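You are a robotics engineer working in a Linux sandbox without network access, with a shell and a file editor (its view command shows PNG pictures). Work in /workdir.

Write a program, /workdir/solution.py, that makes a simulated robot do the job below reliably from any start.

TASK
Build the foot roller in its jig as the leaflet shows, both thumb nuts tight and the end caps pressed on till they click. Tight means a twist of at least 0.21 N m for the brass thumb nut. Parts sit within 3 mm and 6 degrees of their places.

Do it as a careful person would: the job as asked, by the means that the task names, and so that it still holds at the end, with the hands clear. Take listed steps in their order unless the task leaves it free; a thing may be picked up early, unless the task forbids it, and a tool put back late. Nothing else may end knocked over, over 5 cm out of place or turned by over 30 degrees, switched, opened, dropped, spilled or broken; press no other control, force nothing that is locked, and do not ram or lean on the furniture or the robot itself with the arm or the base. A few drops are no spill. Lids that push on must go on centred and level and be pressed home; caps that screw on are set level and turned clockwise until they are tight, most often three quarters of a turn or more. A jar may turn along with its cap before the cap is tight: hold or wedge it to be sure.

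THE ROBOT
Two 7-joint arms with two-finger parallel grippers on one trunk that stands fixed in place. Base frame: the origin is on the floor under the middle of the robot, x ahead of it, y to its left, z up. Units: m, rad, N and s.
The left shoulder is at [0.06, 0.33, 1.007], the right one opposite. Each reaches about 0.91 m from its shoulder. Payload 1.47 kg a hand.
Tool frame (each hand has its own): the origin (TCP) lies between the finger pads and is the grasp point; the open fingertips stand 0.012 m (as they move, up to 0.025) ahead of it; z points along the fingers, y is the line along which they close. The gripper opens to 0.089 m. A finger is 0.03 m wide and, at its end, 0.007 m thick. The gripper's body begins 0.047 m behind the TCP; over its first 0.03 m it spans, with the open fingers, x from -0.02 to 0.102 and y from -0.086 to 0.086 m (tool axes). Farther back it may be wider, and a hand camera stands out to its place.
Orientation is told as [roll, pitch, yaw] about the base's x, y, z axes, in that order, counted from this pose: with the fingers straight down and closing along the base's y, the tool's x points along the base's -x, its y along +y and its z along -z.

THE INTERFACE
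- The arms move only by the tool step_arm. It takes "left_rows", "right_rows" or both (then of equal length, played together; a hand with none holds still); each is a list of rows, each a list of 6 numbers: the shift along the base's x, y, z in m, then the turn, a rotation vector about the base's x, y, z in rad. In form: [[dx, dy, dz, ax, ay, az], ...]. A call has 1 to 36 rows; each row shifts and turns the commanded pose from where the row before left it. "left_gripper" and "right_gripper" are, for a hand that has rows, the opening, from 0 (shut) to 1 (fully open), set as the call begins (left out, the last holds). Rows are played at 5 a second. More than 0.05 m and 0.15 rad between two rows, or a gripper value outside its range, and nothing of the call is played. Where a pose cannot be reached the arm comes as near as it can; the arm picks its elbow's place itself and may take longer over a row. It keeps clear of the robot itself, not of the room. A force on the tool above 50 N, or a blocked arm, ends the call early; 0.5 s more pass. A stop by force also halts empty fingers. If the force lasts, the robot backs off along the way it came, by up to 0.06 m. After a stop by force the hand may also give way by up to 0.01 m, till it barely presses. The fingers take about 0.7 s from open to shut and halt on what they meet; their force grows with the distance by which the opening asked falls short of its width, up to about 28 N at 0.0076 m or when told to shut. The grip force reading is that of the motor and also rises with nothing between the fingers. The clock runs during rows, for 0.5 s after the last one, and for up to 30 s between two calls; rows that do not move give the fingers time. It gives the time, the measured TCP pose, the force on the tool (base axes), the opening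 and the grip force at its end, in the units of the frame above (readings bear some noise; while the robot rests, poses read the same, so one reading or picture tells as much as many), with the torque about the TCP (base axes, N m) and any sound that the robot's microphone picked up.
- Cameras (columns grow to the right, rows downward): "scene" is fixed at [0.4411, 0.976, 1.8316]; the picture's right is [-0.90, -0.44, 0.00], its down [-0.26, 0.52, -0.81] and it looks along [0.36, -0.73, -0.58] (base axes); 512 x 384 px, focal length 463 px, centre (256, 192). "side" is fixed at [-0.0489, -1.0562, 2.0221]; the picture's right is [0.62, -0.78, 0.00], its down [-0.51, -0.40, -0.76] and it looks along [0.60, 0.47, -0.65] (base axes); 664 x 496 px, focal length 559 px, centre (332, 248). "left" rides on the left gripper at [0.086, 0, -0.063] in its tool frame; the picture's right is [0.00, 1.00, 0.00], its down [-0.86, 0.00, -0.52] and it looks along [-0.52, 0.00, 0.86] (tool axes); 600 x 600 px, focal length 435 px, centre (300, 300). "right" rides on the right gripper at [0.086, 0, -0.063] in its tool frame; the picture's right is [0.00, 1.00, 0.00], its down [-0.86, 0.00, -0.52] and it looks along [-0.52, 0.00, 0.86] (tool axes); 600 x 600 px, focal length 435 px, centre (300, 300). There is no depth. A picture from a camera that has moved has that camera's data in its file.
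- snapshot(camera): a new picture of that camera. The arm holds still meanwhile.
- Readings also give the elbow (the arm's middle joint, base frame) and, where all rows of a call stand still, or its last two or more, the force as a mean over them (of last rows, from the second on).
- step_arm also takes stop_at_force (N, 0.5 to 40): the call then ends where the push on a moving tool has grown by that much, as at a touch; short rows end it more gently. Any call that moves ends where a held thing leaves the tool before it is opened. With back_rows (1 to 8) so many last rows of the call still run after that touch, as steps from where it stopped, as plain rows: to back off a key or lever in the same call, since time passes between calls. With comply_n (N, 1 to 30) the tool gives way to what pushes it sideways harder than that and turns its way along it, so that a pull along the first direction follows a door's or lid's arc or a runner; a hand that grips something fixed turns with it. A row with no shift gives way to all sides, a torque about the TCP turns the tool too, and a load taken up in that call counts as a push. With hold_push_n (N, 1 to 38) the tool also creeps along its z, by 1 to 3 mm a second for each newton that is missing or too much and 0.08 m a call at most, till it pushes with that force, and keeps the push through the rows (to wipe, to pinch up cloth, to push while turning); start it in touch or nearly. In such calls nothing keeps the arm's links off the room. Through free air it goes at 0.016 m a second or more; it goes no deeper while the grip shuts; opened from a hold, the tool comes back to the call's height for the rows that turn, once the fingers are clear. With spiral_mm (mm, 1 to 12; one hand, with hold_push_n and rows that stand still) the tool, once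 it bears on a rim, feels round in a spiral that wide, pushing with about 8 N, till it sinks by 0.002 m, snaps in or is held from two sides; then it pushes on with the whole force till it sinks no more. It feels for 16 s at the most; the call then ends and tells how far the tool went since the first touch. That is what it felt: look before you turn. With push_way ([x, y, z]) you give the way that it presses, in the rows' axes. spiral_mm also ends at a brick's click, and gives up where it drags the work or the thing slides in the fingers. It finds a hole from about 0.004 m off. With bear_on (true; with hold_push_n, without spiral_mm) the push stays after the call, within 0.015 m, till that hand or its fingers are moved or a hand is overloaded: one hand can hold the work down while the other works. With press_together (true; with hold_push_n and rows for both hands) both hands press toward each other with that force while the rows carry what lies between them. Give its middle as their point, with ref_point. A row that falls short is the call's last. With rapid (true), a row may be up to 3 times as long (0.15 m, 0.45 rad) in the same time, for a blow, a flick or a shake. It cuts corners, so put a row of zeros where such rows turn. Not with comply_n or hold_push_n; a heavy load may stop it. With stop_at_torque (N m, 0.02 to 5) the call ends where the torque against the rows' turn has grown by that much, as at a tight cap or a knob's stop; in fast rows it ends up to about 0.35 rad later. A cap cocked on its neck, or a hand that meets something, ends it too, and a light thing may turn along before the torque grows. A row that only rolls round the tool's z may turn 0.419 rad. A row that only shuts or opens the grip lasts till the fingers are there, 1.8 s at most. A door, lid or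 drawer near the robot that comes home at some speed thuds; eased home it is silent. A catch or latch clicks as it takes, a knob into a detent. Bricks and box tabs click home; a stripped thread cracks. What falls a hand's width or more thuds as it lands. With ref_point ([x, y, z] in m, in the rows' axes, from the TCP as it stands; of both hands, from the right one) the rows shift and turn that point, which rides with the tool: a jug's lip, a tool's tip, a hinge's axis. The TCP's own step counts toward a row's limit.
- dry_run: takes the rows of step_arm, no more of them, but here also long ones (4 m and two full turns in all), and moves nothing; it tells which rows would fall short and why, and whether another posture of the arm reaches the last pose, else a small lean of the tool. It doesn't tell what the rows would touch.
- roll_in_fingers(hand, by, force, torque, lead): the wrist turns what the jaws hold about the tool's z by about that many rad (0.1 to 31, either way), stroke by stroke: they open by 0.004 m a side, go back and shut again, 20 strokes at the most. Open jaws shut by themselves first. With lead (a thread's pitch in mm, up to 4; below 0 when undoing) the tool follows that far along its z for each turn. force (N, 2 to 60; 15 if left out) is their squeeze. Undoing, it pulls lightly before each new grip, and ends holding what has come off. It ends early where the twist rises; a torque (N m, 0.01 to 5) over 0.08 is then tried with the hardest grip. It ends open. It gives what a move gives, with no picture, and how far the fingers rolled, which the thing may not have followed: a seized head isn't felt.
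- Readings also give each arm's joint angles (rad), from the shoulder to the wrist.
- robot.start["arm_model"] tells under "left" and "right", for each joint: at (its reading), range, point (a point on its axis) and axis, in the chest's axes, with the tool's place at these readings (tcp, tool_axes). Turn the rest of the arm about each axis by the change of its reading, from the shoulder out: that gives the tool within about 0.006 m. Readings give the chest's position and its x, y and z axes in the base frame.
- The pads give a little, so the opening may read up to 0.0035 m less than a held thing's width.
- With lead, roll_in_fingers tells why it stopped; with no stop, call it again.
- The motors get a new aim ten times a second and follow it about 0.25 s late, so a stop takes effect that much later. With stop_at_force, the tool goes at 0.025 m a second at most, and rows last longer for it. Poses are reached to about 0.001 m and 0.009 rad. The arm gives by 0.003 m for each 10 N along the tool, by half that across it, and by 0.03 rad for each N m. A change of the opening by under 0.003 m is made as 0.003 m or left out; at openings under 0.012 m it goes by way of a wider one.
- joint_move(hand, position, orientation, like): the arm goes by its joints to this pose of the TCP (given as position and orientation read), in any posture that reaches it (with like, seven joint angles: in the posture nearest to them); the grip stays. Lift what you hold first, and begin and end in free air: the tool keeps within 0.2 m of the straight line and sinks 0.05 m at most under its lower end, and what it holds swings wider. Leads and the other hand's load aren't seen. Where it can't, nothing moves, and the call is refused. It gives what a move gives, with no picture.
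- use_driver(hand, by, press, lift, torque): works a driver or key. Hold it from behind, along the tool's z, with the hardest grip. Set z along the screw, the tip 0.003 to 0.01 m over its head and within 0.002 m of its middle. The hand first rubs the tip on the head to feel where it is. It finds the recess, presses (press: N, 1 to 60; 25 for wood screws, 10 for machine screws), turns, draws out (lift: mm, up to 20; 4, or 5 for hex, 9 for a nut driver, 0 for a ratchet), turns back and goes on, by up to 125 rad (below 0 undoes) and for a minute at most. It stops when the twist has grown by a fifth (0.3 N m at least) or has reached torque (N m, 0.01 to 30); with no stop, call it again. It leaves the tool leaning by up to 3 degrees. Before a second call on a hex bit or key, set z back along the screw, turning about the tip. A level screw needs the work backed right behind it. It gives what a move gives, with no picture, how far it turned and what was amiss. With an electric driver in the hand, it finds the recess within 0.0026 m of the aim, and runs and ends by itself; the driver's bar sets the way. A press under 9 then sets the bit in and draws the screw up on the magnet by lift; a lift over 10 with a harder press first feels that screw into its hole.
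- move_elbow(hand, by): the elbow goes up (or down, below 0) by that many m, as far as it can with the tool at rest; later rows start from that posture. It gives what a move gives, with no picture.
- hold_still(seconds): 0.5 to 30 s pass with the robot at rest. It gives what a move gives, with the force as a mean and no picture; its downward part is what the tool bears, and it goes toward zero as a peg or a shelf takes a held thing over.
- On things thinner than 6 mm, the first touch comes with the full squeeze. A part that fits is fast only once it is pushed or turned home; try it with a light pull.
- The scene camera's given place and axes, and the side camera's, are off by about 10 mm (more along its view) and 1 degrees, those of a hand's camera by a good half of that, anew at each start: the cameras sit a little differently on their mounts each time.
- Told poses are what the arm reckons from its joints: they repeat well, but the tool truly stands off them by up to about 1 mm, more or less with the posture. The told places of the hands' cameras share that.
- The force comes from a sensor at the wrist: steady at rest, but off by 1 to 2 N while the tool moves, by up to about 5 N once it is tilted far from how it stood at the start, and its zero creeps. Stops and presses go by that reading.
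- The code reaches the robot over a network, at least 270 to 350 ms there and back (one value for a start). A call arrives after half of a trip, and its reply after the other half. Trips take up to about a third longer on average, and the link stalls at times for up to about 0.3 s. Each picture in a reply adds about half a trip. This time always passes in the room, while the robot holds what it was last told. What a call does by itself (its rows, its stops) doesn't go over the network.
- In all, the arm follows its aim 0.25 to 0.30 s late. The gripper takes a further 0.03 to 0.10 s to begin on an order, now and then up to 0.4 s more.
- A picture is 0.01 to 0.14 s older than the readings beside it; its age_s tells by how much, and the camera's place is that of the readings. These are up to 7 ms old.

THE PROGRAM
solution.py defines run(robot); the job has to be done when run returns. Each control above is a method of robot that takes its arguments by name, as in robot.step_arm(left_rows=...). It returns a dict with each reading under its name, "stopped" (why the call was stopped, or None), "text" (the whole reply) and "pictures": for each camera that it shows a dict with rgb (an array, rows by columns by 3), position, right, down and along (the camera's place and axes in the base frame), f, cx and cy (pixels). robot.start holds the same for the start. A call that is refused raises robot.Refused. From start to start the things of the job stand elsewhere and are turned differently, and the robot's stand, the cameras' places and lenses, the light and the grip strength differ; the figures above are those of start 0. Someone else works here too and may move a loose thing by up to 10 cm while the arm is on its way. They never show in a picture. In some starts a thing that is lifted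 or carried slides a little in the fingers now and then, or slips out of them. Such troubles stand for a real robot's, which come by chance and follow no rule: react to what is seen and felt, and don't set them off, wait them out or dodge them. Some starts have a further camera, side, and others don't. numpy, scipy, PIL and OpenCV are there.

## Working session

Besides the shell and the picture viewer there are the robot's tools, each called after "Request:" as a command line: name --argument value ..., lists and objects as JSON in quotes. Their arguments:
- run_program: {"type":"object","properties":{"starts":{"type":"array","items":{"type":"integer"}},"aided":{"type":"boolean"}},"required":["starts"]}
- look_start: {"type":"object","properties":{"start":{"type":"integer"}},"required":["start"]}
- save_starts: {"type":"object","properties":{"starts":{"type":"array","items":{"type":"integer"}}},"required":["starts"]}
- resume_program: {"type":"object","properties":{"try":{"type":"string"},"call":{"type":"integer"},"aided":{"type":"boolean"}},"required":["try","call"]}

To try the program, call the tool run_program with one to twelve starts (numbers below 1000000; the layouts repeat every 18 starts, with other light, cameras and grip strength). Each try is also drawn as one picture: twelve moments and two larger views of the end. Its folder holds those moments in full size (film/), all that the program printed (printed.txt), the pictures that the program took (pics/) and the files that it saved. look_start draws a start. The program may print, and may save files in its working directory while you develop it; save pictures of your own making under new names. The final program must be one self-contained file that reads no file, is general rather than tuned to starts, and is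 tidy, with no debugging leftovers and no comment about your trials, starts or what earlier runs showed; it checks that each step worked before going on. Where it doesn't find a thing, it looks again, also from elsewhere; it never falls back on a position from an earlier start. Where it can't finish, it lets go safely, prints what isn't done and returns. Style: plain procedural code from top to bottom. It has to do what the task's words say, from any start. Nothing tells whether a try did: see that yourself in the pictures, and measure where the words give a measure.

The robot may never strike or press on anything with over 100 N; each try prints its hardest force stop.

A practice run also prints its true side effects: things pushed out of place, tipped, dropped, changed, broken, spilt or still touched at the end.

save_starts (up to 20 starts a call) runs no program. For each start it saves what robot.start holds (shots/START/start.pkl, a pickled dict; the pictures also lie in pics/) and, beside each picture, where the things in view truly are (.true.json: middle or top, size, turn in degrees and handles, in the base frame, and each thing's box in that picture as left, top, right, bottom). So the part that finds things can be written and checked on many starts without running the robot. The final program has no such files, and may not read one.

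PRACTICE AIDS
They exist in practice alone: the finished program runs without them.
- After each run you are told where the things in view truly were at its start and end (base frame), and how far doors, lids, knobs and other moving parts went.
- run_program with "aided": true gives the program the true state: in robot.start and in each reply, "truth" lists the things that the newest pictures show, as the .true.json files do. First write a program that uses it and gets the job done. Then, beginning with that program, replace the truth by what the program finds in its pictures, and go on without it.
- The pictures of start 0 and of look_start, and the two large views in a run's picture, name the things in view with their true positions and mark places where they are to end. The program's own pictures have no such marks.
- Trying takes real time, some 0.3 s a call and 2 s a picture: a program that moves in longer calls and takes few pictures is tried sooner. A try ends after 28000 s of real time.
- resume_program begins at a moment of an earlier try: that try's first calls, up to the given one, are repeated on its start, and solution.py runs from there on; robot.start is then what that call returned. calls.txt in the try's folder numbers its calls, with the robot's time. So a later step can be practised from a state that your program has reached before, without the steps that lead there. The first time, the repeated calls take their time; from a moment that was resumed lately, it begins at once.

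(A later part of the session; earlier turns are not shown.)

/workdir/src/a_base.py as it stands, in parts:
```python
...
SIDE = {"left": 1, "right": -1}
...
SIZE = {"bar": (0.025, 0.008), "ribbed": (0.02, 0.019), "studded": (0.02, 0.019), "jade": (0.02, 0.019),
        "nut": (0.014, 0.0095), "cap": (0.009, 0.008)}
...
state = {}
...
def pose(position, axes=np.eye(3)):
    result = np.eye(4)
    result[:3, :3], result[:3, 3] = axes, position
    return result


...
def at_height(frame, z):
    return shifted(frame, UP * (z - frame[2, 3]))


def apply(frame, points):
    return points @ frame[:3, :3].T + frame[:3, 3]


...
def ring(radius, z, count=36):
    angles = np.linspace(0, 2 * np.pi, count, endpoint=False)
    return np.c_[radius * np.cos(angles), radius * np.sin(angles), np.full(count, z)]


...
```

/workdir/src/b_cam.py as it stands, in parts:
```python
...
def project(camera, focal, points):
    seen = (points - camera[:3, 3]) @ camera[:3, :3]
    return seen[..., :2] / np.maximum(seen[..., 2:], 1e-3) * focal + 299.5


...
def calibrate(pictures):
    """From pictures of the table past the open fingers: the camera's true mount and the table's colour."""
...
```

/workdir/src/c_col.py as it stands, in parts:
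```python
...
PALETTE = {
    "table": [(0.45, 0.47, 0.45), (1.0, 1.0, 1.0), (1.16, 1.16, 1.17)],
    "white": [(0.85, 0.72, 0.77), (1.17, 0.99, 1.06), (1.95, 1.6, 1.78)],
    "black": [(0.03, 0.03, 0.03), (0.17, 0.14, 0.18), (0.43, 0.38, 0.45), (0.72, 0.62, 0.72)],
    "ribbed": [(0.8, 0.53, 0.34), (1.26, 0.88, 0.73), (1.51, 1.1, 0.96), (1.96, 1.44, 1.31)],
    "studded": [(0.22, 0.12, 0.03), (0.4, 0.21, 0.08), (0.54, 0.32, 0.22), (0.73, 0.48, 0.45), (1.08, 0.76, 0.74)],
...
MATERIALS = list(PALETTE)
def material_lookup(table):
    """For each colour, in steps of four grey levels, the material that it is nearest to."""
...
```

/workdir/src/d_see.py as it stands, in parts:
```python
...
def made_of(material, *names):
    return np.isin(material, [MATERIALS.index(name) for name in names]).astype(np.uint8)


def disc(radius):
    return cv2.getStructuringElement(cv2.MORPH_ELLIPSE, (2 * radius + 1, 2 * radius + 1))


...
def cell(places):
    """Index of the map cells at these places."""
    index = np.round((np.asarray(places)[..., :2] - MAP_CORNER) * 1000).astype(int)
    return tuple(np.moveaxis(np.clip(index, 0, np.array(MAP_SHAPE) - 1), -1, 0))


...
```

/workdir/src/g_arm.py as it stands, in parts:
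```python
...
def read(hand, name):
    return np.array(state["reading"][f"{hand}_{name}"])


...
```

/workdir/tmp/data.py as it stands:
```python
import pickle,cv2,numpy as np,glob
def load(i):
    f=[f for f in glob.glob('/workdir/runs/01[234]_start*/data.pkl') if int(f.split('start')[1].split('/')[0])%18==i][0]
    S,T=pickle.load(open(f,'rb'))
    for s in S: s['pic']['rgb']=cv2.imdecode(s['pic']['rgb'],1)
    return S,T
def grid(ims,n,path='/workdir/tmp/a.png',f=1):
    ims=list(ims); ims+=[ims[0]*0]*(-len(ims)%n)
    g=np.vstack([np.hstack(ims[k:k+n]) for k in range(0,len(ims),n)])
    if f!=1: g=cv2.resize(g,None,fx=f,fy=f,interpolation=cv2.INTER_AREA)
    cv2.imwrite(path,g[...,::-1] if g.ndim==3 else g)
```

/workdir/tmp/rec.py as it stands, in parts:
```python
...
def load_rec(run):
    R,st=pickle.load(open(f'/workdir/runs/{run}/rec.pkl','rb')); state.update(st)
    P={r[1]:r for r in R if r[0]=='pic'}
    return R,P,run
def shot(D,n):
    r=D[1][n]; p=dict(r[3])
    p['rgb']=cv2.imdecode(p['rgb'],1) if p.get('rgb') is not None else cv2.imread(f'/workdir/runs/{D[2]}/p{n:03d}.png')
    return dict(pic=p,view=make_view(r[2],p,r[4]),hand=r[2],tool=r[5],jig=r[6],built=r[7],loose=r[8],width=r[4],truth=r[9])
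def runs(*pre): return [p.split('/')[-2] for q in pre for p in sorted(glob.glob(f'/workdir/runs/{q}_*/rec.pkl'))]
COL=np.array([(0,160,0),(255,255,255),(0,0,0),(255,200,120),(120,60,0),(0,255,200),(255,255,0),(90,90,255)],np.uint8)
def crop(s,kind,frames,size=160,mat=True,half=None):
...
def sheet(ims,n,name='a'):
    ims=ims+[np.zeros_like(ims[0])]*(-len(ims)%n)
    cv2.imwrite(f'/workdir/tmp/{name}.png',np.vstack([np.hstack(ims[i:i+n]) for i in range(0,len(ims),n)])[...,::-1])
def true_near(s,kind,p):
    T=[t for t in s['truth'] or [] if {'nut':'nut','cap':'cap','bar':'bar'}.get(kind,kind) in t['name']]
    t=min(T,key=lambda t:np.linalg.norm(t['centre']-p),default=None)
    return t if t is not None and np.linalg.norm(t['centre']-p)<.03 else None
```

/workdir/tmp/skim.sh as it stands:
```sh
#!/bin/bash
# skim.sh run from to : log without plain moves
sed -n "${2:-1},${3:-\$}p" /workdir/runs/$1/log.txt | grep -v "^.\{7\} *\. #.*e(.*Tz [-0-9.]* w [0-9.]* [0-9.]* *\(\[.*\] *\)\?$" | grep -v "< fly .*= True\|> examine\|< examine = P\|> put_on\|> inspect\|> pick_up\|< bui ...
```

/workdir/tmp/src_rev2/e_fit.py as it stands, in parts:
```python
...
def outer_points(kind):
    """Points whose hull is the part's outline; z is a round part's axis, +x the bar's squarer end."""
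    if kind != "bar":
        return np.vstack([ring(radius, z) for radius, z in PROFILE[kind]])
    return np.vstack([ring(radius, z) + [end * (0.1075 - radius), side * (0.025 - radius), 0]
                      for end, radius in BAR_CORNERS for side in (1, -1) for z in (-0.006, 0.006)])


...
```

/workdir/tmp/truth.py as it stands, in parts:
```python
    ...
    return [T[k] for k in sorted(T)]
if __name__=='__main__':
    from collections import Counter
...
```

```bash
cd /workdir && for s in 7 10 13; do echo == $s; grep "FIT\|RECOV\|DROP\|plan_move.*None\|examine = None\|Stopped" runs/018_start$s/log.txt | sed 's/|x [-0-9. ]*)/)/g; s/cpu [0-9.]*//; s/  */ /g' | cut -c1-150 | head -40; done
```

```text
== 7
 34.4 < plan_move nut P(0.5080 -0.2960 0.7585|z 0.00 0.00 1.00) = (right,P(-0.0094 0.0000 0.0201|z 0.52 -0.00 -0.85),None) 
 49.9 FIT nut [7, 8] fit 0 0.98 true (0, array([-1., -0., 0.]))
 49.9 < plan_move nut P(0.5066 -0.2994 0.7585|z -0.00 -0.00 1.00) = (right,P(-0.0094 0.0000 0.0201|z 0.52 -0.00 -0.85),None) 
 77.0 DROP nut P(0.5006 -0.1345 0.8020|z 0.19 0.94 0.27)
 90.1 < plan_move nut P(0.5090 -0.1070 0.7585|z 0.00 0.00 1.00) = (right,P(-0.0094 0.0000 0.0201|z 0.52 -0.00 -0.85),None) 
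 102.9 FIT nut [14, 15] fit 0 0.88 true (180, array([-3., -2., 0.]))
 140.1 < plan_move nut P(0.4642 -0.0989 0.7703|z 0.50 0.87 0.00) = (right,P(-0.0093 0.0000 0.0208|z 0.81 -0.00 -0.58),None) 
 154.7 FIT nut [18, 19] fit 90 0.86 true (90, array([-1., -1., 1.]))
 154.7 < plan_move nut P(0.4642 -0.0962 0.7537|z 0.57 0.82 -0.00) = (right,P(-0.0084 0.0000 0.0225|z 0.94 -0.00 -0.34),None) 
 180.0 RECOVERED? nut True
 188.5 DROP nut P(0.5030 -0.1697 0.7580|z 0.53 0.70 0.47)
 189.8 < plan_move nut P(0.5041 -0.1680 0.7495|z 0.00 0.00 1.00) = (right,P(-0.0094 0.0000 0.0201|z 0.52 -0.00 -0.85),None) 
 207.0 FIT nut [23, 24] fit 0 0.95 true (0, array([-1., -1., 0.]))
 207.0 < plan_move nut P(0.4960 -0.1873 0.7495|z -0.00 -0.00 1.00) = (right,P(-0.0094 0.0000 0.0201|z 0.52 -0.00 -0.85),None) 
 235.3 DROP nut P(0.5033 -0.0475 0.8283|z 0.07 0.96 0.27)
 236.5 < plan_move nut P(0.5041 -0.0269 0.7495|z 0.00 0.00 1.00) = (right,P(-0.0094 0.0000 0.0201|z 0.52 -0.00 -0.85),None) 
 252.8 FIT nut [27, 28] fit 0 0.91 true (180, array([-2., -2., 0.]))
 301.6 FIT nut [30, 31] fit 0 0.95 true (180, array([-2., -0., 0.]))
 333.7 < plan_move cap P(0.5095 -0.4380 0.7570|z 0.00 0.00 1.00) = (right,P(-0.0101 0.0000 0.0216|z 0.52 -0.00 -0.85),None) 
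 352.7 FIT cap [34, 35] fit 0 0.88 true (0, array([-0., 1., -0.]))
 352.7 < plan_move cap P(0.5076 -0.4402 0.7570|z -0.00 0.00 1.00) = (right,P(-0.0101 0.0000 0.0216|z 0.52 -0.00 -0.85),None) 
 379.8 DROP cap P(0.4997 -0.0591 0.8197|z 0.13 0.93 0.35)
 381.2 < plan_move cap P(0.5041 -0.0365 0.7480|z 0.00 0.00 1.00) = (right,P(-0.0101 0.0000 0.0216|z 0.52 -0.00 -0.85),None) 
 397.5 < examine = None
 474.7 < plan_move cap P(0.5103 -0.5073 0.7570|z 0.00 0.00 1.00) = (right,P(-0.0073 0.0000 0.0224|z 0.39 -0.00 -0.92),None) 
 492.6 FIT cap [58, 59] fit 0 0.90 true None
 492.6 < plan_move cap P(0.5086 -0.5109 0.7570|z -0.00 0.00 1.00) = (right,P(-0.0101 0.0000 0.0216|z 0.52 -0.00 -0.85),None) 
 519.0 DROP cap P(0.4955 -0.1369 0.8222|z 0.31 0.92 0.25)
== 10
 36.6 < plan_move nut P(0.5585 -0.2000 0.7585|z 0.00 0.00 1.00) = (right,P(-0.0094 0.0000 0.0201|z 0.52 -0.00 -0.85),None) 
 53.5 FIT nut [7, 8] fit 0 0.98 true (0, array([0., 0., 1.]))
 53.5 < plan_move nut P(0.5583 -0.1987 0.7585|z -0.00 0.00 1.00) = (right,P(-0.0094 0.0000 0.0201|z 0.52 -0.00 -0.85),None) 
 81.0 DROP nut P(0.5496 -0.1059 0.7971|z 0.24 0.93 0.27)
 82.5 < plan_move nut P(0.5551 -0.0852 0.7495|z 0.00 0.00 1.00) = (right,P(-0.0094 0.0000 0.0201|z 0.52 -0.00 -0.85),None) 
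 100.7 < examine = None
 100.7 < plan_move nut P(0.4845 -0.0745 0.7585|z 0.00 0.00 1.00) = (right,P(-0.0094 0.0000 0.0201|z 0.52 -0.00 -0.85),None) 
 119.0 FIT nut [13, 14] fit 0 0.96 true (0, array([ 0., -0., 1.]))
 119.0 < plan_move nut P(0.4842 -0.0710 0.7495|z 0.00 -0.00 1.00) = (right,P(-0.0094 0.0000 0.0201|z 0.52 -0.00 -0.85),None) 
 147.5 DROP nut P(0.5637 0.0537 0.7655|z -0.36 0.53 0.77)
 149.0 < plan_move nut P(0.5551 0.0632 0.7495|z 0.00 0.00 1.00) = (right,P(-0.0094 0.0000 0.0201|z 0.52 -0.00 -0.85),None) 
 164.1 FIT nut [17, 18] fit 0 0.97 true (0, array([0., 1., 1.]))
 164.1 < plan_move nut P(0.5670 0.0479 0.7495|z 0.00 -0.00 1.00) = (right,P(-0.0094 0.0000 0.0201|z 0.52 -0.00 -0.85),None) 
 190.1 DROP nut P(0.5561 -0.0015 0.7915|z -0.01 0.97 0.26)
 191.6 < plan_move nut P(0.5551 0.0194 0.7495|z 0.00 0.00 1.00) = (right,P(-0.0094 0.0000 0.0201|z 0.52 -0.00 -0.85),None) 
 208.9 FIT nut [21, 22] fit 0 0.97 true (180, array([-2., -1., 0.]))
 246.6 < plan_move nut P(0.5154 0.0004 0.7617|z 0.50 -0.87 -0.00) = (left,P(-0.0084 0.0000 0.0225|z 0.94 -0.00 -0.34),None) 
 262.6 FIT nut [25, 26] fit 90 0.91 true (90, array([-2., 1., 1.]))
 262.6 < plan_move nut P(0.5183 0.0028 0.7537|z 0.53 -0.85 0.00) = (left,P(-0.0084 0.0000 0.0225|z 0.94 -0.00 -0.34),None) 
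 289.6 RECOVERED? nut True
 298.6 DROP nut P(0.5557 0.0169 0.7573|z -0.01 -0.54 0.84)
 299.9 < plan_move nut P(0.5539 0.0232 0.7495|z 0.00 0.00 1.00) = (left,P(-0.0067 0.0000 0.0208|z 0.39 -0.00 -0.92),None) 
 316.6 FIT nut [30, 31] fit 0 0.97 true (0, array([-1., 1., 0.]))
 316.6 < plan_move nut P(0.5559 0.0226 0.7495|z 0.00 0.00 1.00) = (left,P(-0.0067 0.0000 0.0208|z 0.39 -0.00 -0.92),None) 
 343.5 DROP nut P(0.5001 -0.0014 0.7894|z 0.17 -0.82 0.55)
 344.8 < plan_move cap P(0.5580 -0.3400 0.7570|z 0.00 0.00 1.00) = (right,P(-0.0101 0.0000 0.0216|z 0.52 -0.00 -0.85),None) 
 367.9 FIT cap [34, 35] fit 0 0.95 true (0, array([ 0., 0., -0.]))
 367.9 < plan_move cap P(0.5581 -0.3408 0.7570|z -0.00 0.00 1.00) = (right,P(-0.0101 0.0000 0.0216|z 0.52 -0.00 -0.85),None) 
 396.5 DROP cap P(0.5456 0.0640 0.8200|z -0.15 0.96 0.24)
 398.2 < plan_move cap P(0.5539 0.0984 0.7480|z 0.00 0.00 1.00) = (right,P(-0.0101 0.0000 0.0216|z 0.52 -0.00 -0.85),None) 
 414.4 < examine = None
 414.4 < plan_move cap P(0.5096 0.0481 0.7570|z 0.00 0.00 1.00) = (right,P(-0.0073 0.0000 0.0224|z 0.39 -0.00 -0.92),None) 
 429.3 FIT cap [40, 41] fit 0 0.75 true (90, array([-0., 1., -1.]))
 429.3 < plan_move cap P(0.5089 0.0490 0.7480|z 0.00 0.00 1.00) = (right,P(-0.0101 0.0000 0.0216|z 0.52 -0.00 -0.85),None) 
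 453.7 DROP cap P(0.5555 -0.0289 0.7582|z -0.03 0.54 0.84)
 455.2 < plan_move cap P(0.5539 -0.0180 0.7480|z 0.00 0.00 1.00) = (right,P(-0.0101 0.0000 0.0216|z 0.52 -0.00 -0.85),None) 
 472.7 FIT cap [44, 45] fit 0 0.70 true (90, array([-0., 1., -1.]))
 472.7 < plan_move cap P(0.5588 -0.0291 0.7480|z -0.00 -0.00 1.00) = (right,P(-0.0101 0.0000 0.0216|z 0.52 -0.00 -0.85),None) 
 499.0 DROP cap P(0.5546 -0.0392 0.7652|z -0.01 0.82 0.57)
 500.5 < plan_move cap P(0.5539 -0.0218 0.7480|z 0.00 0.00 1.00) = (right,P(-0.0101 0.0000 0.0216|z 0.52 -0.00 -0.85),None) 
== 13
 49.7 < plan_move nut P(0.5575 -0.2480 0.7585|z 0.00 0.00 1.00) = (left,P(-0.0094 0.0000 0.0201|z 0.52 -0.00 -0.85),None) 
 68.0 FIT nut [10, 11] fit 0 0.99 true (0, array([-3., 1., 1.]))
 68.0 < plan_move nut P(0.5549 -0.2483 0.7585|z -0.00 0.00 1.00) = (right,P(-0.0094 0.0000 0.0201|z 0.52 -0.00 -0.85),None) 
 99.4 DROP nut P(0.5263 0.0044 0.8253|z 0.01 0.96 0.27)
 100.9 < plan_move nut P(0.5549 0.0471 0.7495|z 0.00 0.00 1.00) = (left,P(-0.0094 0.0000 0.0201|z 0.52 -0.00 -0.85),None) 
 120.6 FIT nut [14, 15] fit 0 0.97 true (180, array([-4., 0., 0.]))
 158.7 < plan_move nut P(0.5138 -0.0500 0.7559|z -0.00 -1.00 -0.00) = (left,P(-0.0084 0.0000 0.0225|z 0.94 -0.00 -0.34),None) 
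 179.4 FIT nut [18, 19] fit 90 0.93 true (90, array([-3., 1., 1.]))
 179.4 < plan_move nut P(0.5145 -0.0481 0.7537|z 0.00 -1.00 -0.00) = (left,P(-0.0084 0.0000 0.0225|z 0.94 -0.00 -0.34),None) 
 205.5 RECOVERED? nut True
 214.9 DROP nut P(0.5554 0.0619 0.7675|z 0.19 -0.98 0.07)
 216.3 < plan_move nut P(0.5521 0.0454 0.7495|z 0.00 0.00 1.00) = (left,P(-0.0094 0.0000 0.0201|z 0.52 -0.00 -0.85),None) 
 233.2 FIT nut [23, 24] fit 0 0.98 true (0, array([-3., -0., 1.]))
 233.2 < plan_move nut P(0.5515 0.0828 0.7495|z -0.00 0.00 1.00) = (right,P(-0.0094 0.0000 0.0201|z 0.52 -0.00 -0.85),None) 
 265.7 DROP nut P(0.5488 -0.1645 0.7955|z 0.21 0.94 0.26)
 267.2 < plan_move nut P(0.5521 -0.1429 0.7495|z 0.00 0.00 1.00) = (left,P(-0.0094 0.0000 0.0201|z 0.52 -0.00 -0.85),None) 
 287.0 FIT nut [27, 28] fit 0 0.97 true (180, array([-4., 1., 0.]))
 324.2 < plan_move nut P(0.5123 -0.0508 0.7620|z 0.50 0.87 -0.00) = (right,P(-0.0088 0.0000 0.0217|z 0.89 -0.00 -0.45),None) 
 341.0 FIT nut [31, 32] fit 90 0.88 true (90, array([-0., -0., 1.]))
 341.0 < plan_move nut P(0.5106 -0.0491 0.7537|z 0.58 0.81 0.00) = (right,P(-0.0084 0.0000 0.0225|z 0.94 -0.00 -0.34),None) 
 366.5 RECOVERED? nut True
 374.6 DROP nut P(0.5590 -0.0376 0.7704|z 0.07 1.00 0.03)
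 376.1 < plan_move cap P(0.5581 -0.3875 0.7570|z 0.00 0.00 1.00) = (right,P(-0.0101 0.0000 0.0216|z 0.52 -0.00 -0.85),None) 
 393.0 FIT cap [36, 37] fit 0 0.91 true (0, array([-1., 0., -0.]))
 393.0 < plan_move cap P(0.5574 -0.3908 0.7570|z -0.00 0.00 1.00) = (right,P(-0.0101 0.0000 0.0216|z 0.52 -0.00 -0.85),None) 
 418.8 DROP cap P(0.5440 -0.1472 0.7708|z 0.35 0.75 0.56)
 420.3 < plan_move cap P(0.5521 -0.1304 0.7480|z 0.00 0.00 1.00) = (left,P(-0.0101 0.0000 0.0216|z 0.52 -0.00 -0.85),None) 
 439.6 FIT cap [40, 41] fit 90 0.70 true (87, array([-2., 1., -0.]))
 439.6 < plan_move cap P(0.5577 -0.1134 0.7487|z -0.85 -0.52 0.00) = (left,P(-0.0098 0.0000 0.0228|z 0.99 -0.00 -0.17),None) 
 467.9 RECOVERED? cap True
 476.6 DROP cap P(0.5443 -0.1468 0.7731|z 0.35 -0.60 0.72)
 478.1 < plan_move cap P(0.5521 -0.1379 0.7480|z 0.00 0.00 1.00) = (left,P(-0.0101 0.0000 0.0216|z 0.52 -0.00 -0.85),None) 
 494.3 < examine = None
 510.3 < plan_move cap P(0.5227 -0.0934 0.7570|z 0.00 0.00 1.00) = (right,P(-0.0101 0.0000 0.0216|z 0.52 -0.00 -0.85),None) 
 526.0 FIT cap [50, 51] fit 0 0.68 true (90, array([-0., 2., -1.]))
 526.0 < plan_move cap P(0.5219 -0.0933 0.7480|z -0.00 -0.00 1.00) = (right,P(-0.0101 0.0000 0.0216|z 0.52 -0.00 -0.85),None) 
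 556.0 DROP cap P(0.5479 -0.0816 0.7969|z 0.15 0.95 0.27)
 557.4 < plan_move cap P(0.5521 -0.0599 0.7480|z 0.00 0.00 1.00) = None 
 574.9 < examine = None
 574.9 < plan_move cap P(0.5325 -0.1185 0.7570|z 0.00 0.00 1.00) = (left,P(-0.0101 0.0000 0.0216|z 0.52 -0.00 -0.85),None) 
```

```bash
cd /workdir && tmp/skim.sh 018_start2 1 140 190 | head -60
```

```text
 0.0 > first_survey
 13.2 calibrate [-2.7216 3.0485 -1.1042] [163. 183. 146.] 0.8241646598434678
 28.1 calibrate [-2.2697 4.259 1.4668] [150. 169. 136.] 0.8015970515970516
 38.0 < measure_rods {v6} range(0, 4) = True P(0.5800 -0.1000 0.0009|z 0.00 0.00 1.00) 1.5696 
 38.0 < first_survey = None
 38.0 < plan_move nut P(0.5954 -0.3003 0.7585|z 0.00 0.00 1.00) = None 
 55.2 < examine = None
 55.2 < plan_move nut P(0.4573 -0.2996 0.7585|z 0.00 0.00 1.00) = (left,P(-0.0094 0.0000 0.0201|z 0.52 -0.00 -0.85),None) 
 73.8 < examine = None
 88.8 < search nut 2 = True ['P(0.4574 -0.2974 0.758', 'P(0.4570 -0.3690 0.758'] TRUE [('bras', [0.458, -0.299, 0.758], 0), ('bras', [0.458, -0.37, 0.758], 0)]
 88.8 < plan_move nut P(0.4574 -0.2974 0.7585|z 0.00 0.00 1.00) = (left,P(-0.0094 0.0000 0.0201|z 0.52 -0.00 -0.85),None) 
 107.2 < examine = None
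 122.2 < search nut 2 = True ['P(0.4575 -0.2975 0.758', 'P(0.4575 -0.3690 0.758'] TRUE [('bras', [0.458, -0.299, 0.758], 0), ('bras', [0.458, -0.37, 0.758], 0)]
 122.2 < plan_move nut P(0.4575 -0.2975 0.7585|z 0.00 0.00 1.00) = (left,P(-0.0094 0.0000 0.0201|z 0.52 -0.00 -0.85),None) 
 140.6 < examine = None
 155.4 < search nut 2 = True ['P(0.4570 -0.2970 0.758', 'P(0.4570 -0.3690 0.758'] TRUE [('bras', [0.458, -0.299, 0.758], 0), ('bras', [0.458, -0.37, 0.758], 0)]
 155.4 < plan_move nut P(0.4570 -0.2970 0.7585|z 0.00 0.00 1.00) = (left,P(-0.0094 0.0000 0.0201|z 0.52 -0.00 -0.85),None) 
 173.9 < examine = None
 190.2 < search nut 2 = True ['P(0.4575 -0.2980 0.758', 'P(0.4570 -0.3695 0.758'] TRUE [('bras', [0.458, -0.299, 0.758], 0), ('bras', [0.458, -0.37, 0.758], 0)]
 190.2 < plan_move nut P(0.4575 -0.2980 0.7585|z 0.00 0.00 1.00) = (left,P(-0.0094 0.0000 0.0201|z 0.52 -0.00 -0.85),None) 
```

```bash
cd /workdir && sed -n 1,400p runs/018_start2/log.txt | awk '$1>=37 && $1<=76' | cut -c1-200 | head -40; cd tmp; cat > t11.py <<'E'
from rec import *
D=load_rec('018_start2')
ims=[]
for n in (7,8,9,10,0,1):
    s=shot(D,n); ims.append(cv2.resize(s['pic']['rgb'],(400,400)))
for n in (7,8,9,10,0,1):
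    s=shot(D,n); ims.append(cv2.resize(COL[s['view']['material']],(400,400),interpolation=0))
sheet([ims[i] for i in (0,1,2,3,6,7,8,9)],4)
E
python t11.py
```

```text
  38.0     . #18 r joint 0  0.4885 -0.1028 0.9950 e(0.0 0.2 0.0) F [-0.7, -0.1, -0.8] Tz 0.0 w 0.0887 0.1 [ 1.4 -0.3 -0.8  2.4 -0.8  0.7  1.2] 
  38.0   < fly right P(0.4885 -0.1030 0.9950|z 0.52 0.00 -0.86|x 0.86 -0.00 0.52) = True cpu 0.0
  38.0   < measure_rods {v6} range(0, 4) = True P(0.5800 -0.1000 0.0009|z 0.00 0.00 1.00|x 0.00 1.00 0.00) 1.5696 cpu 0.4
  38.0 < first_survey = None
  38.0 > examine nut P(0.5954 -0.3003 0.7585|z 0.00 0.00 1.00|x 0.75 0.66 0.00) P(0.5801 -0.0310 0.9169|z 0.00 0.00 1.00|x 0.00 1.00 0.00) 0.09
  38.0   < plan_move nut P(0.5954 -0.3003 0.7585|z 0.00 0.00 1.00|x 0.75 0.66 0.00) = None cpu 0.3
  43.3     . #20 r joint 0  0.5026 -0.2454 0.9935 e(0.4 -0.0 0.2) F [-0.8, -0.1, -0.9] Tz 0.02 w 0.0887 0.1 [ 1.2 -0.6 -0.9  2.5 -1.   0.7  0.9] 
  46.4     . #21 r step_ 7  0.5018 -0.2453 0.8503 e(-0.4 0.1 0.3) F [-0.7, 0.0, -1.0] Tz 0.0 w 0.0887 0.0 
  46.4   < fly right P(0.5022 -0.2454 0.8500|z 0.52 0.03 -0.86|x 0.85 0.05 0.52) = True cpu 0.0
  49.4     . #23 r step_ 7  0.5018 -0.2451 0.9937 e(-0.5 -0.1 0.4) F [-0.7, 0.0, -1.2] Tz 0.01 w 0.0887 0.1 
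  52.9     . #24 r joint 0  0.5089 -0.3656 0.9939 e(0.1 -0.4 0.6) F [-0.9, 0.2, -0.8] Tz -0.01 w 0.0887 0.1 [-1.  -0.6  0.8  2.5  0.9  0.7 -0.8] 
  55.2     . #25 r step_ 7  0.5092 -0.3651 0.8497 e(0.4 0.1 -0.3) F [-0.9, 0.2, -0.8] Tz -0.01 w 0.0887 0.1 
  55.2   < fly right P(0.5088 -0.3652 0.8500|z 0.52 0.03 -0.86|x 0.85 0.05 0.52) = True cpu 0.0
  55.2 < examine = None
  55.2 > examine nut P(0.4573 -0.2996 0.7585|z 0.00 0.00 1.00|x 0.89 0.45 0.00) P(0.5801 -0.0310 0.9169|z 0.00 0.00 1.00|x 0.00 1.00 0.00) 0.12
  55.2   < plan_move nut P(0.4573 -0.2996 0.7585|z 0.00 0.00 1.00|x 0.89 0.45 0.00) = (left,P(-0.0094 0.0000 0.0201|z 0.52 -0.00 -0.85|x 0.85 -0.00 0.52),None) cpu 0.3
  58.6     . #27 r step_ 7  0.5085 -0.3658 0.9937 e(-0.3 -0.2 0.5) F [-1.0, 0.3, -1.2] Tz -0.02 w 0.0887 0.1 
  60.2     . #28 r joint 0  0.4196 -0.5608 1.1008 e(-0.4 -0.8 0.8) F [-0.9, -0.1, -0.9] Tz 0.0 w 0.0887 0.0 [-1.4 -0.6  0.5  2.3  0.8  1.1 -1.2] 
  60.2   < fly right P(0.4200 -0.5600 1.1000|z 0.52 0.00 -0.86|x 0.86 -0.00 0.52) = True cpu 0.0
  64.2     . #29 l joint 0  0.4440 -0.1664 0.9932 e(0.0 -0.3 -0.1) F [0.1, 0.1, 0.0] Tz -0.01 w 0.0887 0.0 [ 1.1  0.2 -0.2  2.   0.2  0.5 -0.3] 
  66.5     . #30 l step_ 7  0.4438 -0.1659 0.8502 e(-0.2 0.2 0.2) F [-0.2, 0.1, -0.1] Tz 0.0 w 0.0887 0.0 
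  66.5   < fly left P(0.4440 -0.1661 0.8500|z 0.28 -0.44 -0.86|x 0.46 -0.72 0.52) = True cpu 0.0
  69.5     . #32 l step_ 7  0.4438 -0.1651 0.9939 e(0.2 0.1 0.6) F [-0.1, 0.0, -0.1] Tz 0.0 w 0.0887 0.1 
  71.5     . #33 l joint 0  0.3995 -0.2309 0.9931 e(-0.5 -0.8 -0.2) F [-0.2, 0.0, 0.2] Tz 0.0 w 0.0887 0.0 [ 0.6  0.3  0.5  1.8 -0.3  0.5  0.2] 
  73.8     . #34 l step_ 7  0.4001 -0.2303 0.8501 e(0.1 -0.2 0.1) F [0.1, -0.1, 0.1] Tz 0.0 w 0.0887 0.0 
  73.8   < fly left P(0.4000 -0.2301 0.8500|z 0.28 -0.44 -0.86|x 0.46 -0.72 0.52) = True cpu 0.0
  73.8 < examine = None
  75.7 . #36 r step_ 1 g0.0890 0.4202 -0.5601 1.1004 e(0.2 -0.1 0.4) F [-1.1, 0.1, -1.0] Tz -0.01 w 0.0887 0.1 
```

View /workdir/tmp/a.png

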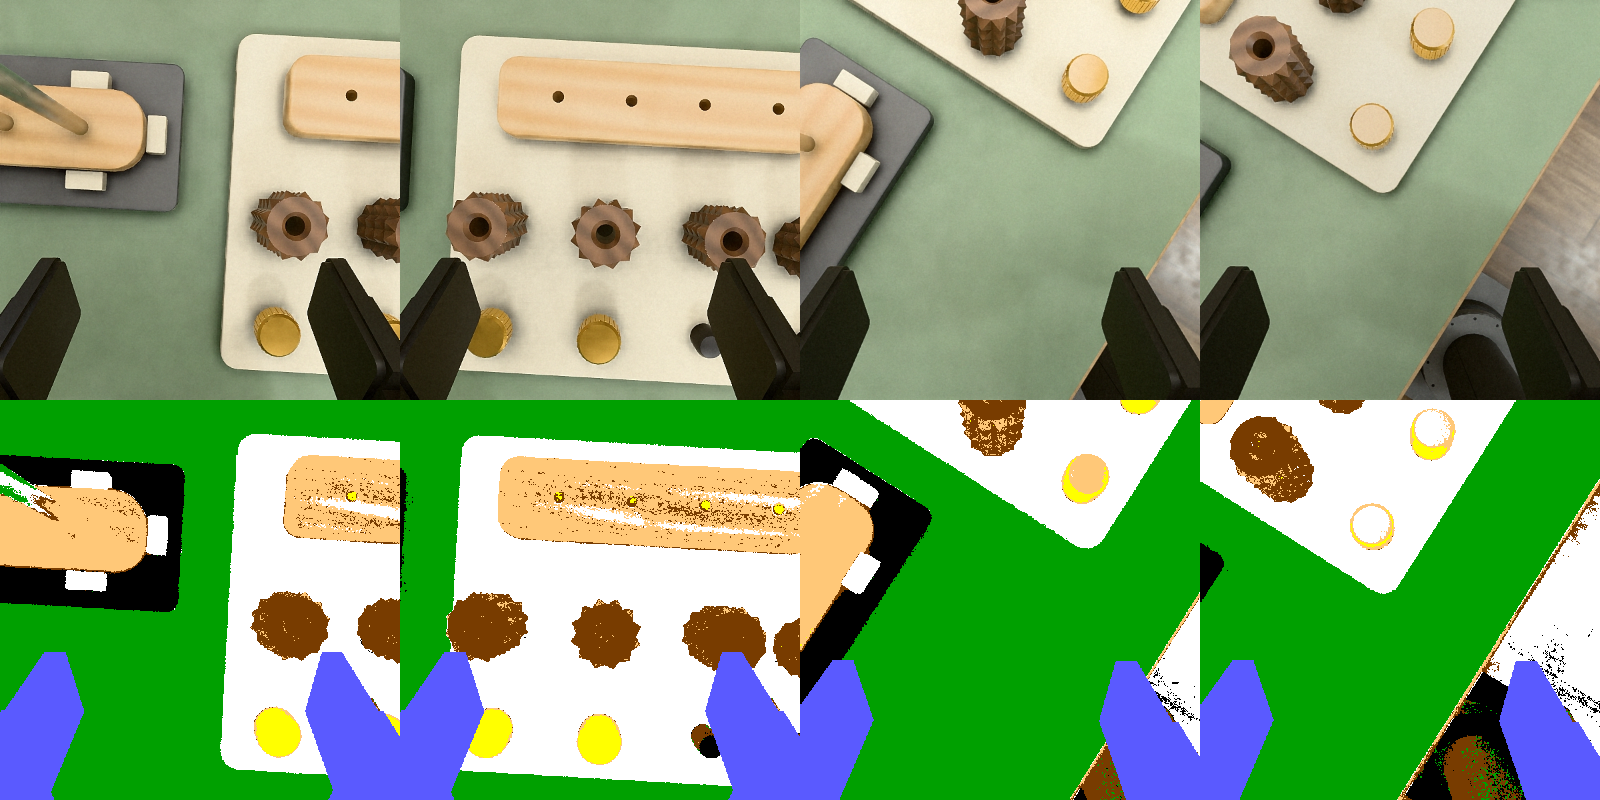

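```bash
cd /workdir && tail -n 12 src/c_col.py; cd tmp; cat > t11.py <<'E'
from rec import *
D=load_rec('018_start2')
for n,pts in ((8,[(260,130),(330,175),(400,120),(220,180),(60,250),(400,260),(300,505)]),(9,[(430,115),(300,350),(350,100)]),(10,[(260,190),(350,45),(300,400),(180,180)])):
    s=shot(D,n); im=cv2.GaussianBlur(s['pic']['rgb'],(0,0),1.5)
    print(n,[(tuple(int(v) for v in im[y,x]),MATERIALS[s['view']['material'][y,x]]) for x,y in pts])
E
python t11.py; cat t_lut.py | head -60
```

```text
def material_lookup(table):
    """For each colour, in steps of four grey levels, the material that it is nearest to."""
    def tone(rgb):
        logs = np.log(rgb + 15)
        return np.c_[logs[:, 0] - logs[:, 1], logs[:, 2] - logs[:, 1], 0.25 * logs[:, 1]]

    lines = [np.vstack([np.linspace(a, b, 30) for a, b in zip(line, line[1:])]) for line in PALETTE.values()]
    labels = np.repeat(np.arange(len(lines), dtype=np.uint8), [len(line) for line in lines])
    shades = np.minimum(np.vstack(lines) * table, 255)
    distinct = (labels == MATERIALS.index("white")) | (shades.min(1) < 215)
    colours = np.indices((64, 64, 64)).reshape(3, -1).T * 4 + 1.5
    return labels[distinct][cKDTree(tone(shades[distinct])).query(tone(colours))[1]].reshape(64, 64, 64)
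8 [((238, 201, 155), 'ribbed'), ((239, 210, 170), 'white'), ((236, 194, 142), 'ribbed'), ((232, 188, 134), 'ribbed'), ((137, 154, 122), 'table'), ((235, 225, 198), 'white'), ((161, 123, 38), 'brass')]
9 [((247, 212, 159), 'ribbed'), ((149, 168, 134), 'table'), ((243, 234, 207), 'white')]
10 [((229, 205, 169), 'white'), ((236, 209, 172), 'white'), ((128, 143, 113), 'table'), ((224, 217, 193), 'white')]
import sys,time; sys.path.insert(0,'tmp')
from data import *
exec(''.join(open('src/'+f).read() for f in('a_base.py','b_cam.py','c_col.py')))
cal=pickle.load(open('tmp/cal.pkl','rb'))
COL=np.array([(90,130,90),(255,255,255),(0,0,0),(240,190,120),(130,50,20),(0,255,0),(255,0,255)],np.uint8)
ims=[]
for i,ks in ((7,(4,5,9,11)),(10,(6,7,9,12)),(14,(5,7,11,13))):
    S,T=load(i)
    L={h:material_lookup(cal[i,h][1]) for h in('left','right')}
    a=[];b=[]
    for k in ks:
        s=S[k]; im=cv2.GaussianBlur(s['pic']['rgb'],(0,0),1)//4
        a.append(s['pic']['rgb']); b.append(COL[L[s['hand']][im[...,0],im[...,1],im[...,2]]])
    ims+=[x for p in zip(a,b) for x in p]
grid(ims,6,f=.55)
```

```bash
cd /workdir/tmp; ls ../runs/016_start55 | head -5; ls ../runs/016_start55/*.png | wc -l; cat > mk_col.py <<'E'
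from rec import *
rng=np.random.default_rng(0); OUT={}
for run in runs('016','018'):
    D=load_rec(run); R=D[0]; byview={}
    for r in R:
        if r[0]=='measure' and r[7][1]>.72:
            for n in r[3]:
                if n not in byview or byview[n][2]<r[7][1]: byview[n]=(r[1],r[7][0],r[7][1])
    log=open(f'/workdir/runs/{run}/log.txt').read()
    for n in sorted(D[1]):
        if n>=6 and n not in byview: continue
        try: s=shot(D,n)
        except Exception as e: continue
        v=s['view']; rgb=cv2.GaussianBlur(s['pic']['rgb'],(0,0),.8); O=OUT.setdefault((run,s['hand']),{})
        if n<6: O.setdefault('survey',[]).append(s['pic'])
        def add(name,m,k=400):
            c=rgb[m>0]
            if len(c)>30: O.setdefault(name,[]).append((n,c[rng.choice(len(c),k)]))
        def hull(kind,F):
            m=np.zeros((600,600),np.uint8); cv2.fillConvexPoly(m,cv2.convexHull(np.clip(project(v['camera'],v['focal'],apply(F,outer_points(kind))),-9999,9999).astype(np.int32)),1); return m
        vis=(v['material']>=0).astype(np.uint8); vis=cv2.erode(vis,disc(6))
        if n in byview:
            kind,F,_=byview[n]; m=hull(kind,F); e=max(2,int(.002*435/np.linalg.norm(v['camera'][:3,3]-F[:3,3])))
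            add(kind,cv2.erode(m,disc(e))&vis)
            near=cv2.dilate(m,disc(4*e))&~cv2.dilate(m,disc(e+1))&vis
            if F[2,3]<.775 and s['width']>.088:
                for k2,F2 in s['loose']:
                    if np.linalg.norm(F2[:2,3]-F[:2,3])>.02: near&=~cv2.dilate(hull(k2,F2),disc(5*e))
                ring_=apply(at_height(pose(F[:3,3]),.749),ring(2.5*SIZE[kind][0],0))
                if kind!='bar' and state['tray'][cell(ring_)].all() and np.linalg.norm(F[:2,3]-s['jig'][:2,3])>.16: add('white',near)
                if kind!='bar' and not state['tray'][cell(ring_)].any(): add('table',near)
        else:
            add('table0',cv2.erode(made_of(v['material'],'table'),disc(6)))
    for h in SIDE:
        O=OUT.get((run,h))
        if O and 'survey' in O:
            O['tablecol']=calibrate(O['survey'])[1]; O['survey']=[p['rgb'][::4,::4].copy() for p in O['survey']]
    print(run,end=' ',flush=True)
pickle.dump(OUT,open('col2.pkl','wb'))
E
time python mk_col.py
```

```text
calls.txt
film
film.png
log.txt
p000.png
112
016_start55 016_start57 016_start58 016_start59 016_start60 016_start62 016_start64 016_start65 016_start68 016_start69 016_start70 016_start71 018_start0 018_start1 018_start10 018_start13 018_start2 018_start4 018_start5 018_start7 
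real	1m10.961s
user	1m6.251s
sys	0m5.524s
```

```bash
cd /workdir/tmp; cat > t12.py <<'E'
from rec import *
O=pickle.load(open('col2.pkl','rb'))
OK={'bar':['ribbed'],'ribbed':['ribbed'],'studded':['studded'],'jade':['jade'],'nut':['brass','ribbed'],'cap':['black','studded'],'white':['white'],'table':['table']}
import collections
def ev(lut,verbose=True):
    tot=collections.defaultdict(list)
    for key,d in O.items():
        if 'tablecol' not in d: continue
        L=lut(d); row=[]
        for k in OK:
            if k not in d: continue
            good=[np.isin(L[tuple((c//4).T)],[MATERIALS.index(m) for m in OK[k]]).mean() for n,c in d[k]]
            tot[k]+=good
            if min(good)<.8:
                n,c=d[k][int(np.argmin(good))]; lab=L[tuple((c//4).T)]; bad=lab[~np.isin(lab,[MATERIALS.index(m) for m in OK[k]])]
                row.append('%s %d/%d min %.2f(p%d %s)'%(k,np.sum(np.array(good)<.8),len(good),min(good),n,MATERIALS[np.bincount(bad).argmax()]))
        if row and verbose: print(key[0],key[1][0],d['tablecol'].astype(int),'; '.join(row))
    print(' '.join('%s n%d %.3f <.8:%d'%(k,len(v),np.mean(v),np.sum(np.array(v)<.8)) for k,v in tot.items()))
if __name__=='__main__': ev(lambda d:material_lookup(d['tablecol']))
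E
python t12.py | cut -c1-220
```

```text
016_start55 r [100 123 103] ribbed 2/16 min 0.80(p28 brass)
016_start59 l [173 204 180] studded 1/7 min 0.71(p64 black)
018_start13 l [171 188 151] nut 3/12 min 0.54(p23 white)
018_start2 r [163 183 146] cap 1/12 min 0.78(p77 table)
018_start2 l [150 169 136] cap 1/5 min 0.73(p65 table)
018_start4 r [134 149 122] cap 1/8 min 0.79(p44 table)
bar n65 0.987 <.8:0 ribbed n241 0.930 <.8:2 studded n302 0.962 <.8:1 jade n111 0.966 <.8:0 nut n258 0.988 <.8:3 cap n135 0.954 <.8:3 white n18 1.000 <.8:0 table n24 1.000 <.8:0
```

```bash
cd /workdir/tmp; cat > t13.py <<'E'
from rec import *
O=pickle.load(open('col2.pkl','rb'))
def tone(rgb):
    logs=np.log(np.atleast_2d(rgb).astype(float)+15); return np.c_[logs[:,0]-logs[:,1],logs[:,2]-logs[:,1],.25*logs[:,1]]
W,H=400,400; tiles=[]
for key,d in O.items():
    if 'tablecol' not in d: continue
    L=material_lookup(d['tablecol']); w=[]
    for im in d['survey']:
        m=L[tuple(np.moveaxis(im//4,2,0))]; k=cv2.erode((m==1).astype(np.uint8),disc(2)); w.append(im[k>0])
    w=np.vstack(w); w=w[w.mean(1)>np.percentile(w.mean(1),40)]; d['whitecol']=np.median(w,0); d['w']=w
    t0=tone(d['tablecol'])[0]; tw=tone(d['whitecol'])[0]; pw=tone(np.minimum(np.array(PALETTE['white'][1])*d['tablecol']*d['whitecol'][1]/d['tablecol'][1],255))[0]
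    b=tone(np.vstack([c for _,c in d['bar']])) if 'bar' in d else None
    print(key[0][4:],key[1][0],d['tablecol'].astype(int),d['whitecol'].astype(int),'w-t',(tw-t0)[:2].round(2),'w-pred',(tw-pw)[:2].round(3),'sd',tone(w).std(0)[:2].round(3), '' if b is None else ('bar-w',(np.percentile(b,3,axis=0)[0]-tw[0]).round(2),(np.percentile(b,97,axis=0)[1]-tw[1]).round(2)))
pickle.dump(O,open('col2.pkl','wb'))
E
python t13.py | sed 's/np.float64//g' | cut -c1-150
```

```text
start55 r [100 123 103] [179 183 169] w-t [0.16 0.08] w-pred [0.016 0.027] sd [0.008 0.011] ('bar-w', (0.11), (-0.16))
start55 l [146 173 149] [237 238 222] w-t [0.15 0.07] w-pred [-0.001  0.011] sd [0.007 0.009] 
start57 r [121 142 119] [226 222 203] w-t [0.16 0.07] w-pred [0.01  0.018] sd [0.005 0.006] ('bar-w', (0.1), (-0.15))
start57 l [153 181 157] [254 254 241] w-t [0.15 0.08] w-pred [0.001 0.02 ] sd [0.004 0.023] 
start58 r [148 163 136] [247 232 215] w-t [0.15 0.09] w-pred [-0.007  0.034] sd [0.013 0.015] 
start58 l [160 189 165] [242 245 232] w-t [0.14 0.07] w-pred [-0.012  0.012] sd [0.009 0.012] 
start59 r [171 207 183] [244 252 242] w-t [0.15 0.08] w-pred [-0.008  0.014] sd [0.018 0.02 ] ('bar-w', (0.04), (-0.11))
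start59 l [173 204 180] [254 255 249] w-t [0.15 0.09] w-pred [-0.006  0.031] sd [0.005 0.02 ] 
start60 r [136 165 147] [235 241 232] w-t [0.15 0.07] w-pred [0.001 0.009] sd [0.008 0.007] ('bar-w', (0.1), (-0.14))
start60 l [131 150 127] [229 219 201] w-t [0.16 0.07] w-pred [0.012 0.011] sd [0.009 0.006] 
start62 r [144 163 139] [253 245 227] w-t [0.14 0.07] w-pred [-0.01   0.014] sd [0.02  0.012] 
start62 l [145 174 152] [224 230 218] w-t [0.14 0.07] w-pred [-0.01   0.012] sd [0.006 0.007] 
start64 r [143 163 132] [242 235 209] w-t [0.15 0.08] w-pred [-0.006  0.024] sd [0.012 0.01 ] ('bar-w', (0.11), (-0.13))
start64 l [144 170 140] [244 243 220] w-t [0.16 0.08] w-pred [0.003 0.025] sd [0.007 0.017] 
start65 r [137 145 117] [232 209 185] w-t [0.15 0.08] w-pred [-0.005  0.022] sd [0.004 0.004] ('bar-w', (0.11), (-0.14))
start65 l [152 177 156] [238 238 228] w-t [0.14 0.08] w-pred [-0.014  0.014] sd [0.009 0.009] 
start68 r [126 141 117] [219 207 187] w-t [0.15 0.07] w-pred [0.002 0.015] sd [0.005 0.008] 
start68 l [127 144 121] [208 200 186] w-t [0.15 0.09] w-pred [-0.002  0.031] sd [0.006 0.011] 
start69 r [131 140 111] [241 219 191] w-t [0.15 0.08] w-pred [-0.005  0.025] sd [0.01  0.005] ('bar-w', (0.11), (-0.14))
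start69 l [135 156 130] [224 219 199] w-t [0.15 0.08] w-pred [0.    0.017] sd [0.008 0.009] 
start70 r [137 154 127] [227 214 194] w-t [0.16 0.08] w-pred [0.008 0.024] sd [0.007 0.007] ('bar-w', (0.07), (-0.15))
start70 l [140 158 130] [227 217 195] w-t [0.15 0.08] w-pred [-0.001  0.018] sd [0.006 0.007] 
start71 r [139 169 144] [235 242 225] w-t [0.15 0.08] w-pred [-0.001  0.018] sd [0.006 0.007] ('bar-w', (0.1), (-0.12))
start71 l [162 196 172] [249 254 245] w-t [0.16 0.09] w-pred [0.003 0.025] sd [0.013 0.022] 
start0 r [123 143 127] [213 209 201] w-t [0.15 0.07] w-pred [0.002 0.01 ] sd [0.008 0.009] 
start0 l [160 192 178] [239 245 244] w-t [0.14 0.07] w-pred [-0.009  0.003] sd [0.009 0.005] 
start1 r [161 185 162] [254 253 243] w-t [0.13 0.08] w-pred [-0.013  0.023] sd [0.009 0.025] 
start1 l [172 196 168] [244 237 221] w-t [0.15 0.08] w-pred [-0.007  0.015] sd [0.01  0.009] 
start10 r [141 164 144] [235 233 222] w-t [0.15 0.07] w-pred [-0.007  0.012] sd [0.006 0.007] 
start10 l [130 154 133] [217 215 204] w-t [0.16 0.08] w-pred [0.011 0.024] sd [0.009 0.009] 
start13 r [145 156 124] [246 225 197] w-t [0.15 0.08] w-pred [-0.004  0.026] sd [0.012 0.007] 
start13 l [171 188 151] [255 254 227] w-t [0.09 0.1 ] w-pred [-0.009  0.036] sd [0.016 0.028] 
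start2 r [163 183 146] [246 236 208] w-t [0.15 0.09] w-pred [-0.009  0.029] sd [0.011 0.012] 
start2 l [150 169 136] [220 211 187] w-t [0.15 0.09] w-pred [-0.006  0.026] sd [0.012 0.013] 
start4 r [134 149 122] [226 212 192] w-t [0.16 0.09] w-pred [0.003 0.03 ] sd [0.009 0.014] 
start4 l [117 138 119] [193 191 182] w-t [0.16 0.09] w-pred [0.008 0.029] sd [0.01  0.013] 
start5 r [161 184 160] [230 226 214] w-t [0.14 0.08] w-pred [-0.015  0.016] sd [0.02  0.016] 
start5 l [182 214 195] [254 254 254] w-t [0.15 0.09] w-pred [-0.005  0.023] sd [0.003 0.006] 
start7 r [171 196 166] [255 255 246] w-t [0.13 0.12] w-pred [-0.009  0.058] sd [0.009 0.03 ] 
start7 l [163 188 163] [240 238 227] w-t [0.14 0.09] w-pred [-0.015  0.025] sd [0.009 0.018] 
```

```bash
cd /workdir/tmp; cat > mk_small.py <<'E'
from rec import *
import re
X=[]
for run in runs('018'):
    D=load_rec(run); done=set()
    for r in D[0]:
        if r[0]=='measure' and r[1] in('nut','cap') and len(r[3])==1:
            n=r[3][0]
            if n in done or D[1][n][4]<.088 or n+1 not in D[1] or D[1][n+1][4]<.088: continue
            done|={n,n+1}; tr=D[1][n+1][9]
            t=true_near(dict(truth=tr),r[1],r[2][:3,3])
            X.append((run,r[1],r[2],[n,n+1],t))
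pickle.dump(X,open('ex.pkl','wb'))
import collections; print(collections.Counter((x[1],None if x[4] is None else x[4]['tilt']) for x in X))
for kind,name in (('nut','a'),('cap','b')):
    ims=[]; cur=None; k0=0
    for run,k,G,ns,t in sorted([x for x in X if x[1]==kind and x[4]],key=lambda x:-x[4]['tilt']):
        if t['tilt']==0:
            k0+=1
            if k0>7: continue
        D=load_rec(run)
        im=np.vstack([crop(shot(D,n),kind,[pose(t['centre'])],size=130,half=int(1.9*SIZE[kind][0]*435/.2))[:130] for n in ns])
        if kind=='cap': im=(255*(im/255)**.6).astype(np.uint8)
        cv2.putText(im,'%s %d %d'%(run[9:],ns[0],t['tilt']),(2,12),0,.45,(255,0,0),1); ims.append(im)
    sheet(ims,11,name)
E
python mk_small.py
```

```text
Counter({('nut', 0): 6, ('cap', None): 4, ('cap', 90): 3, ('nut', 180): 3, ('nut', 90): 2, ('cap', 180): 1, ('cap', 0): 1, ('cap', 127): 1})
```

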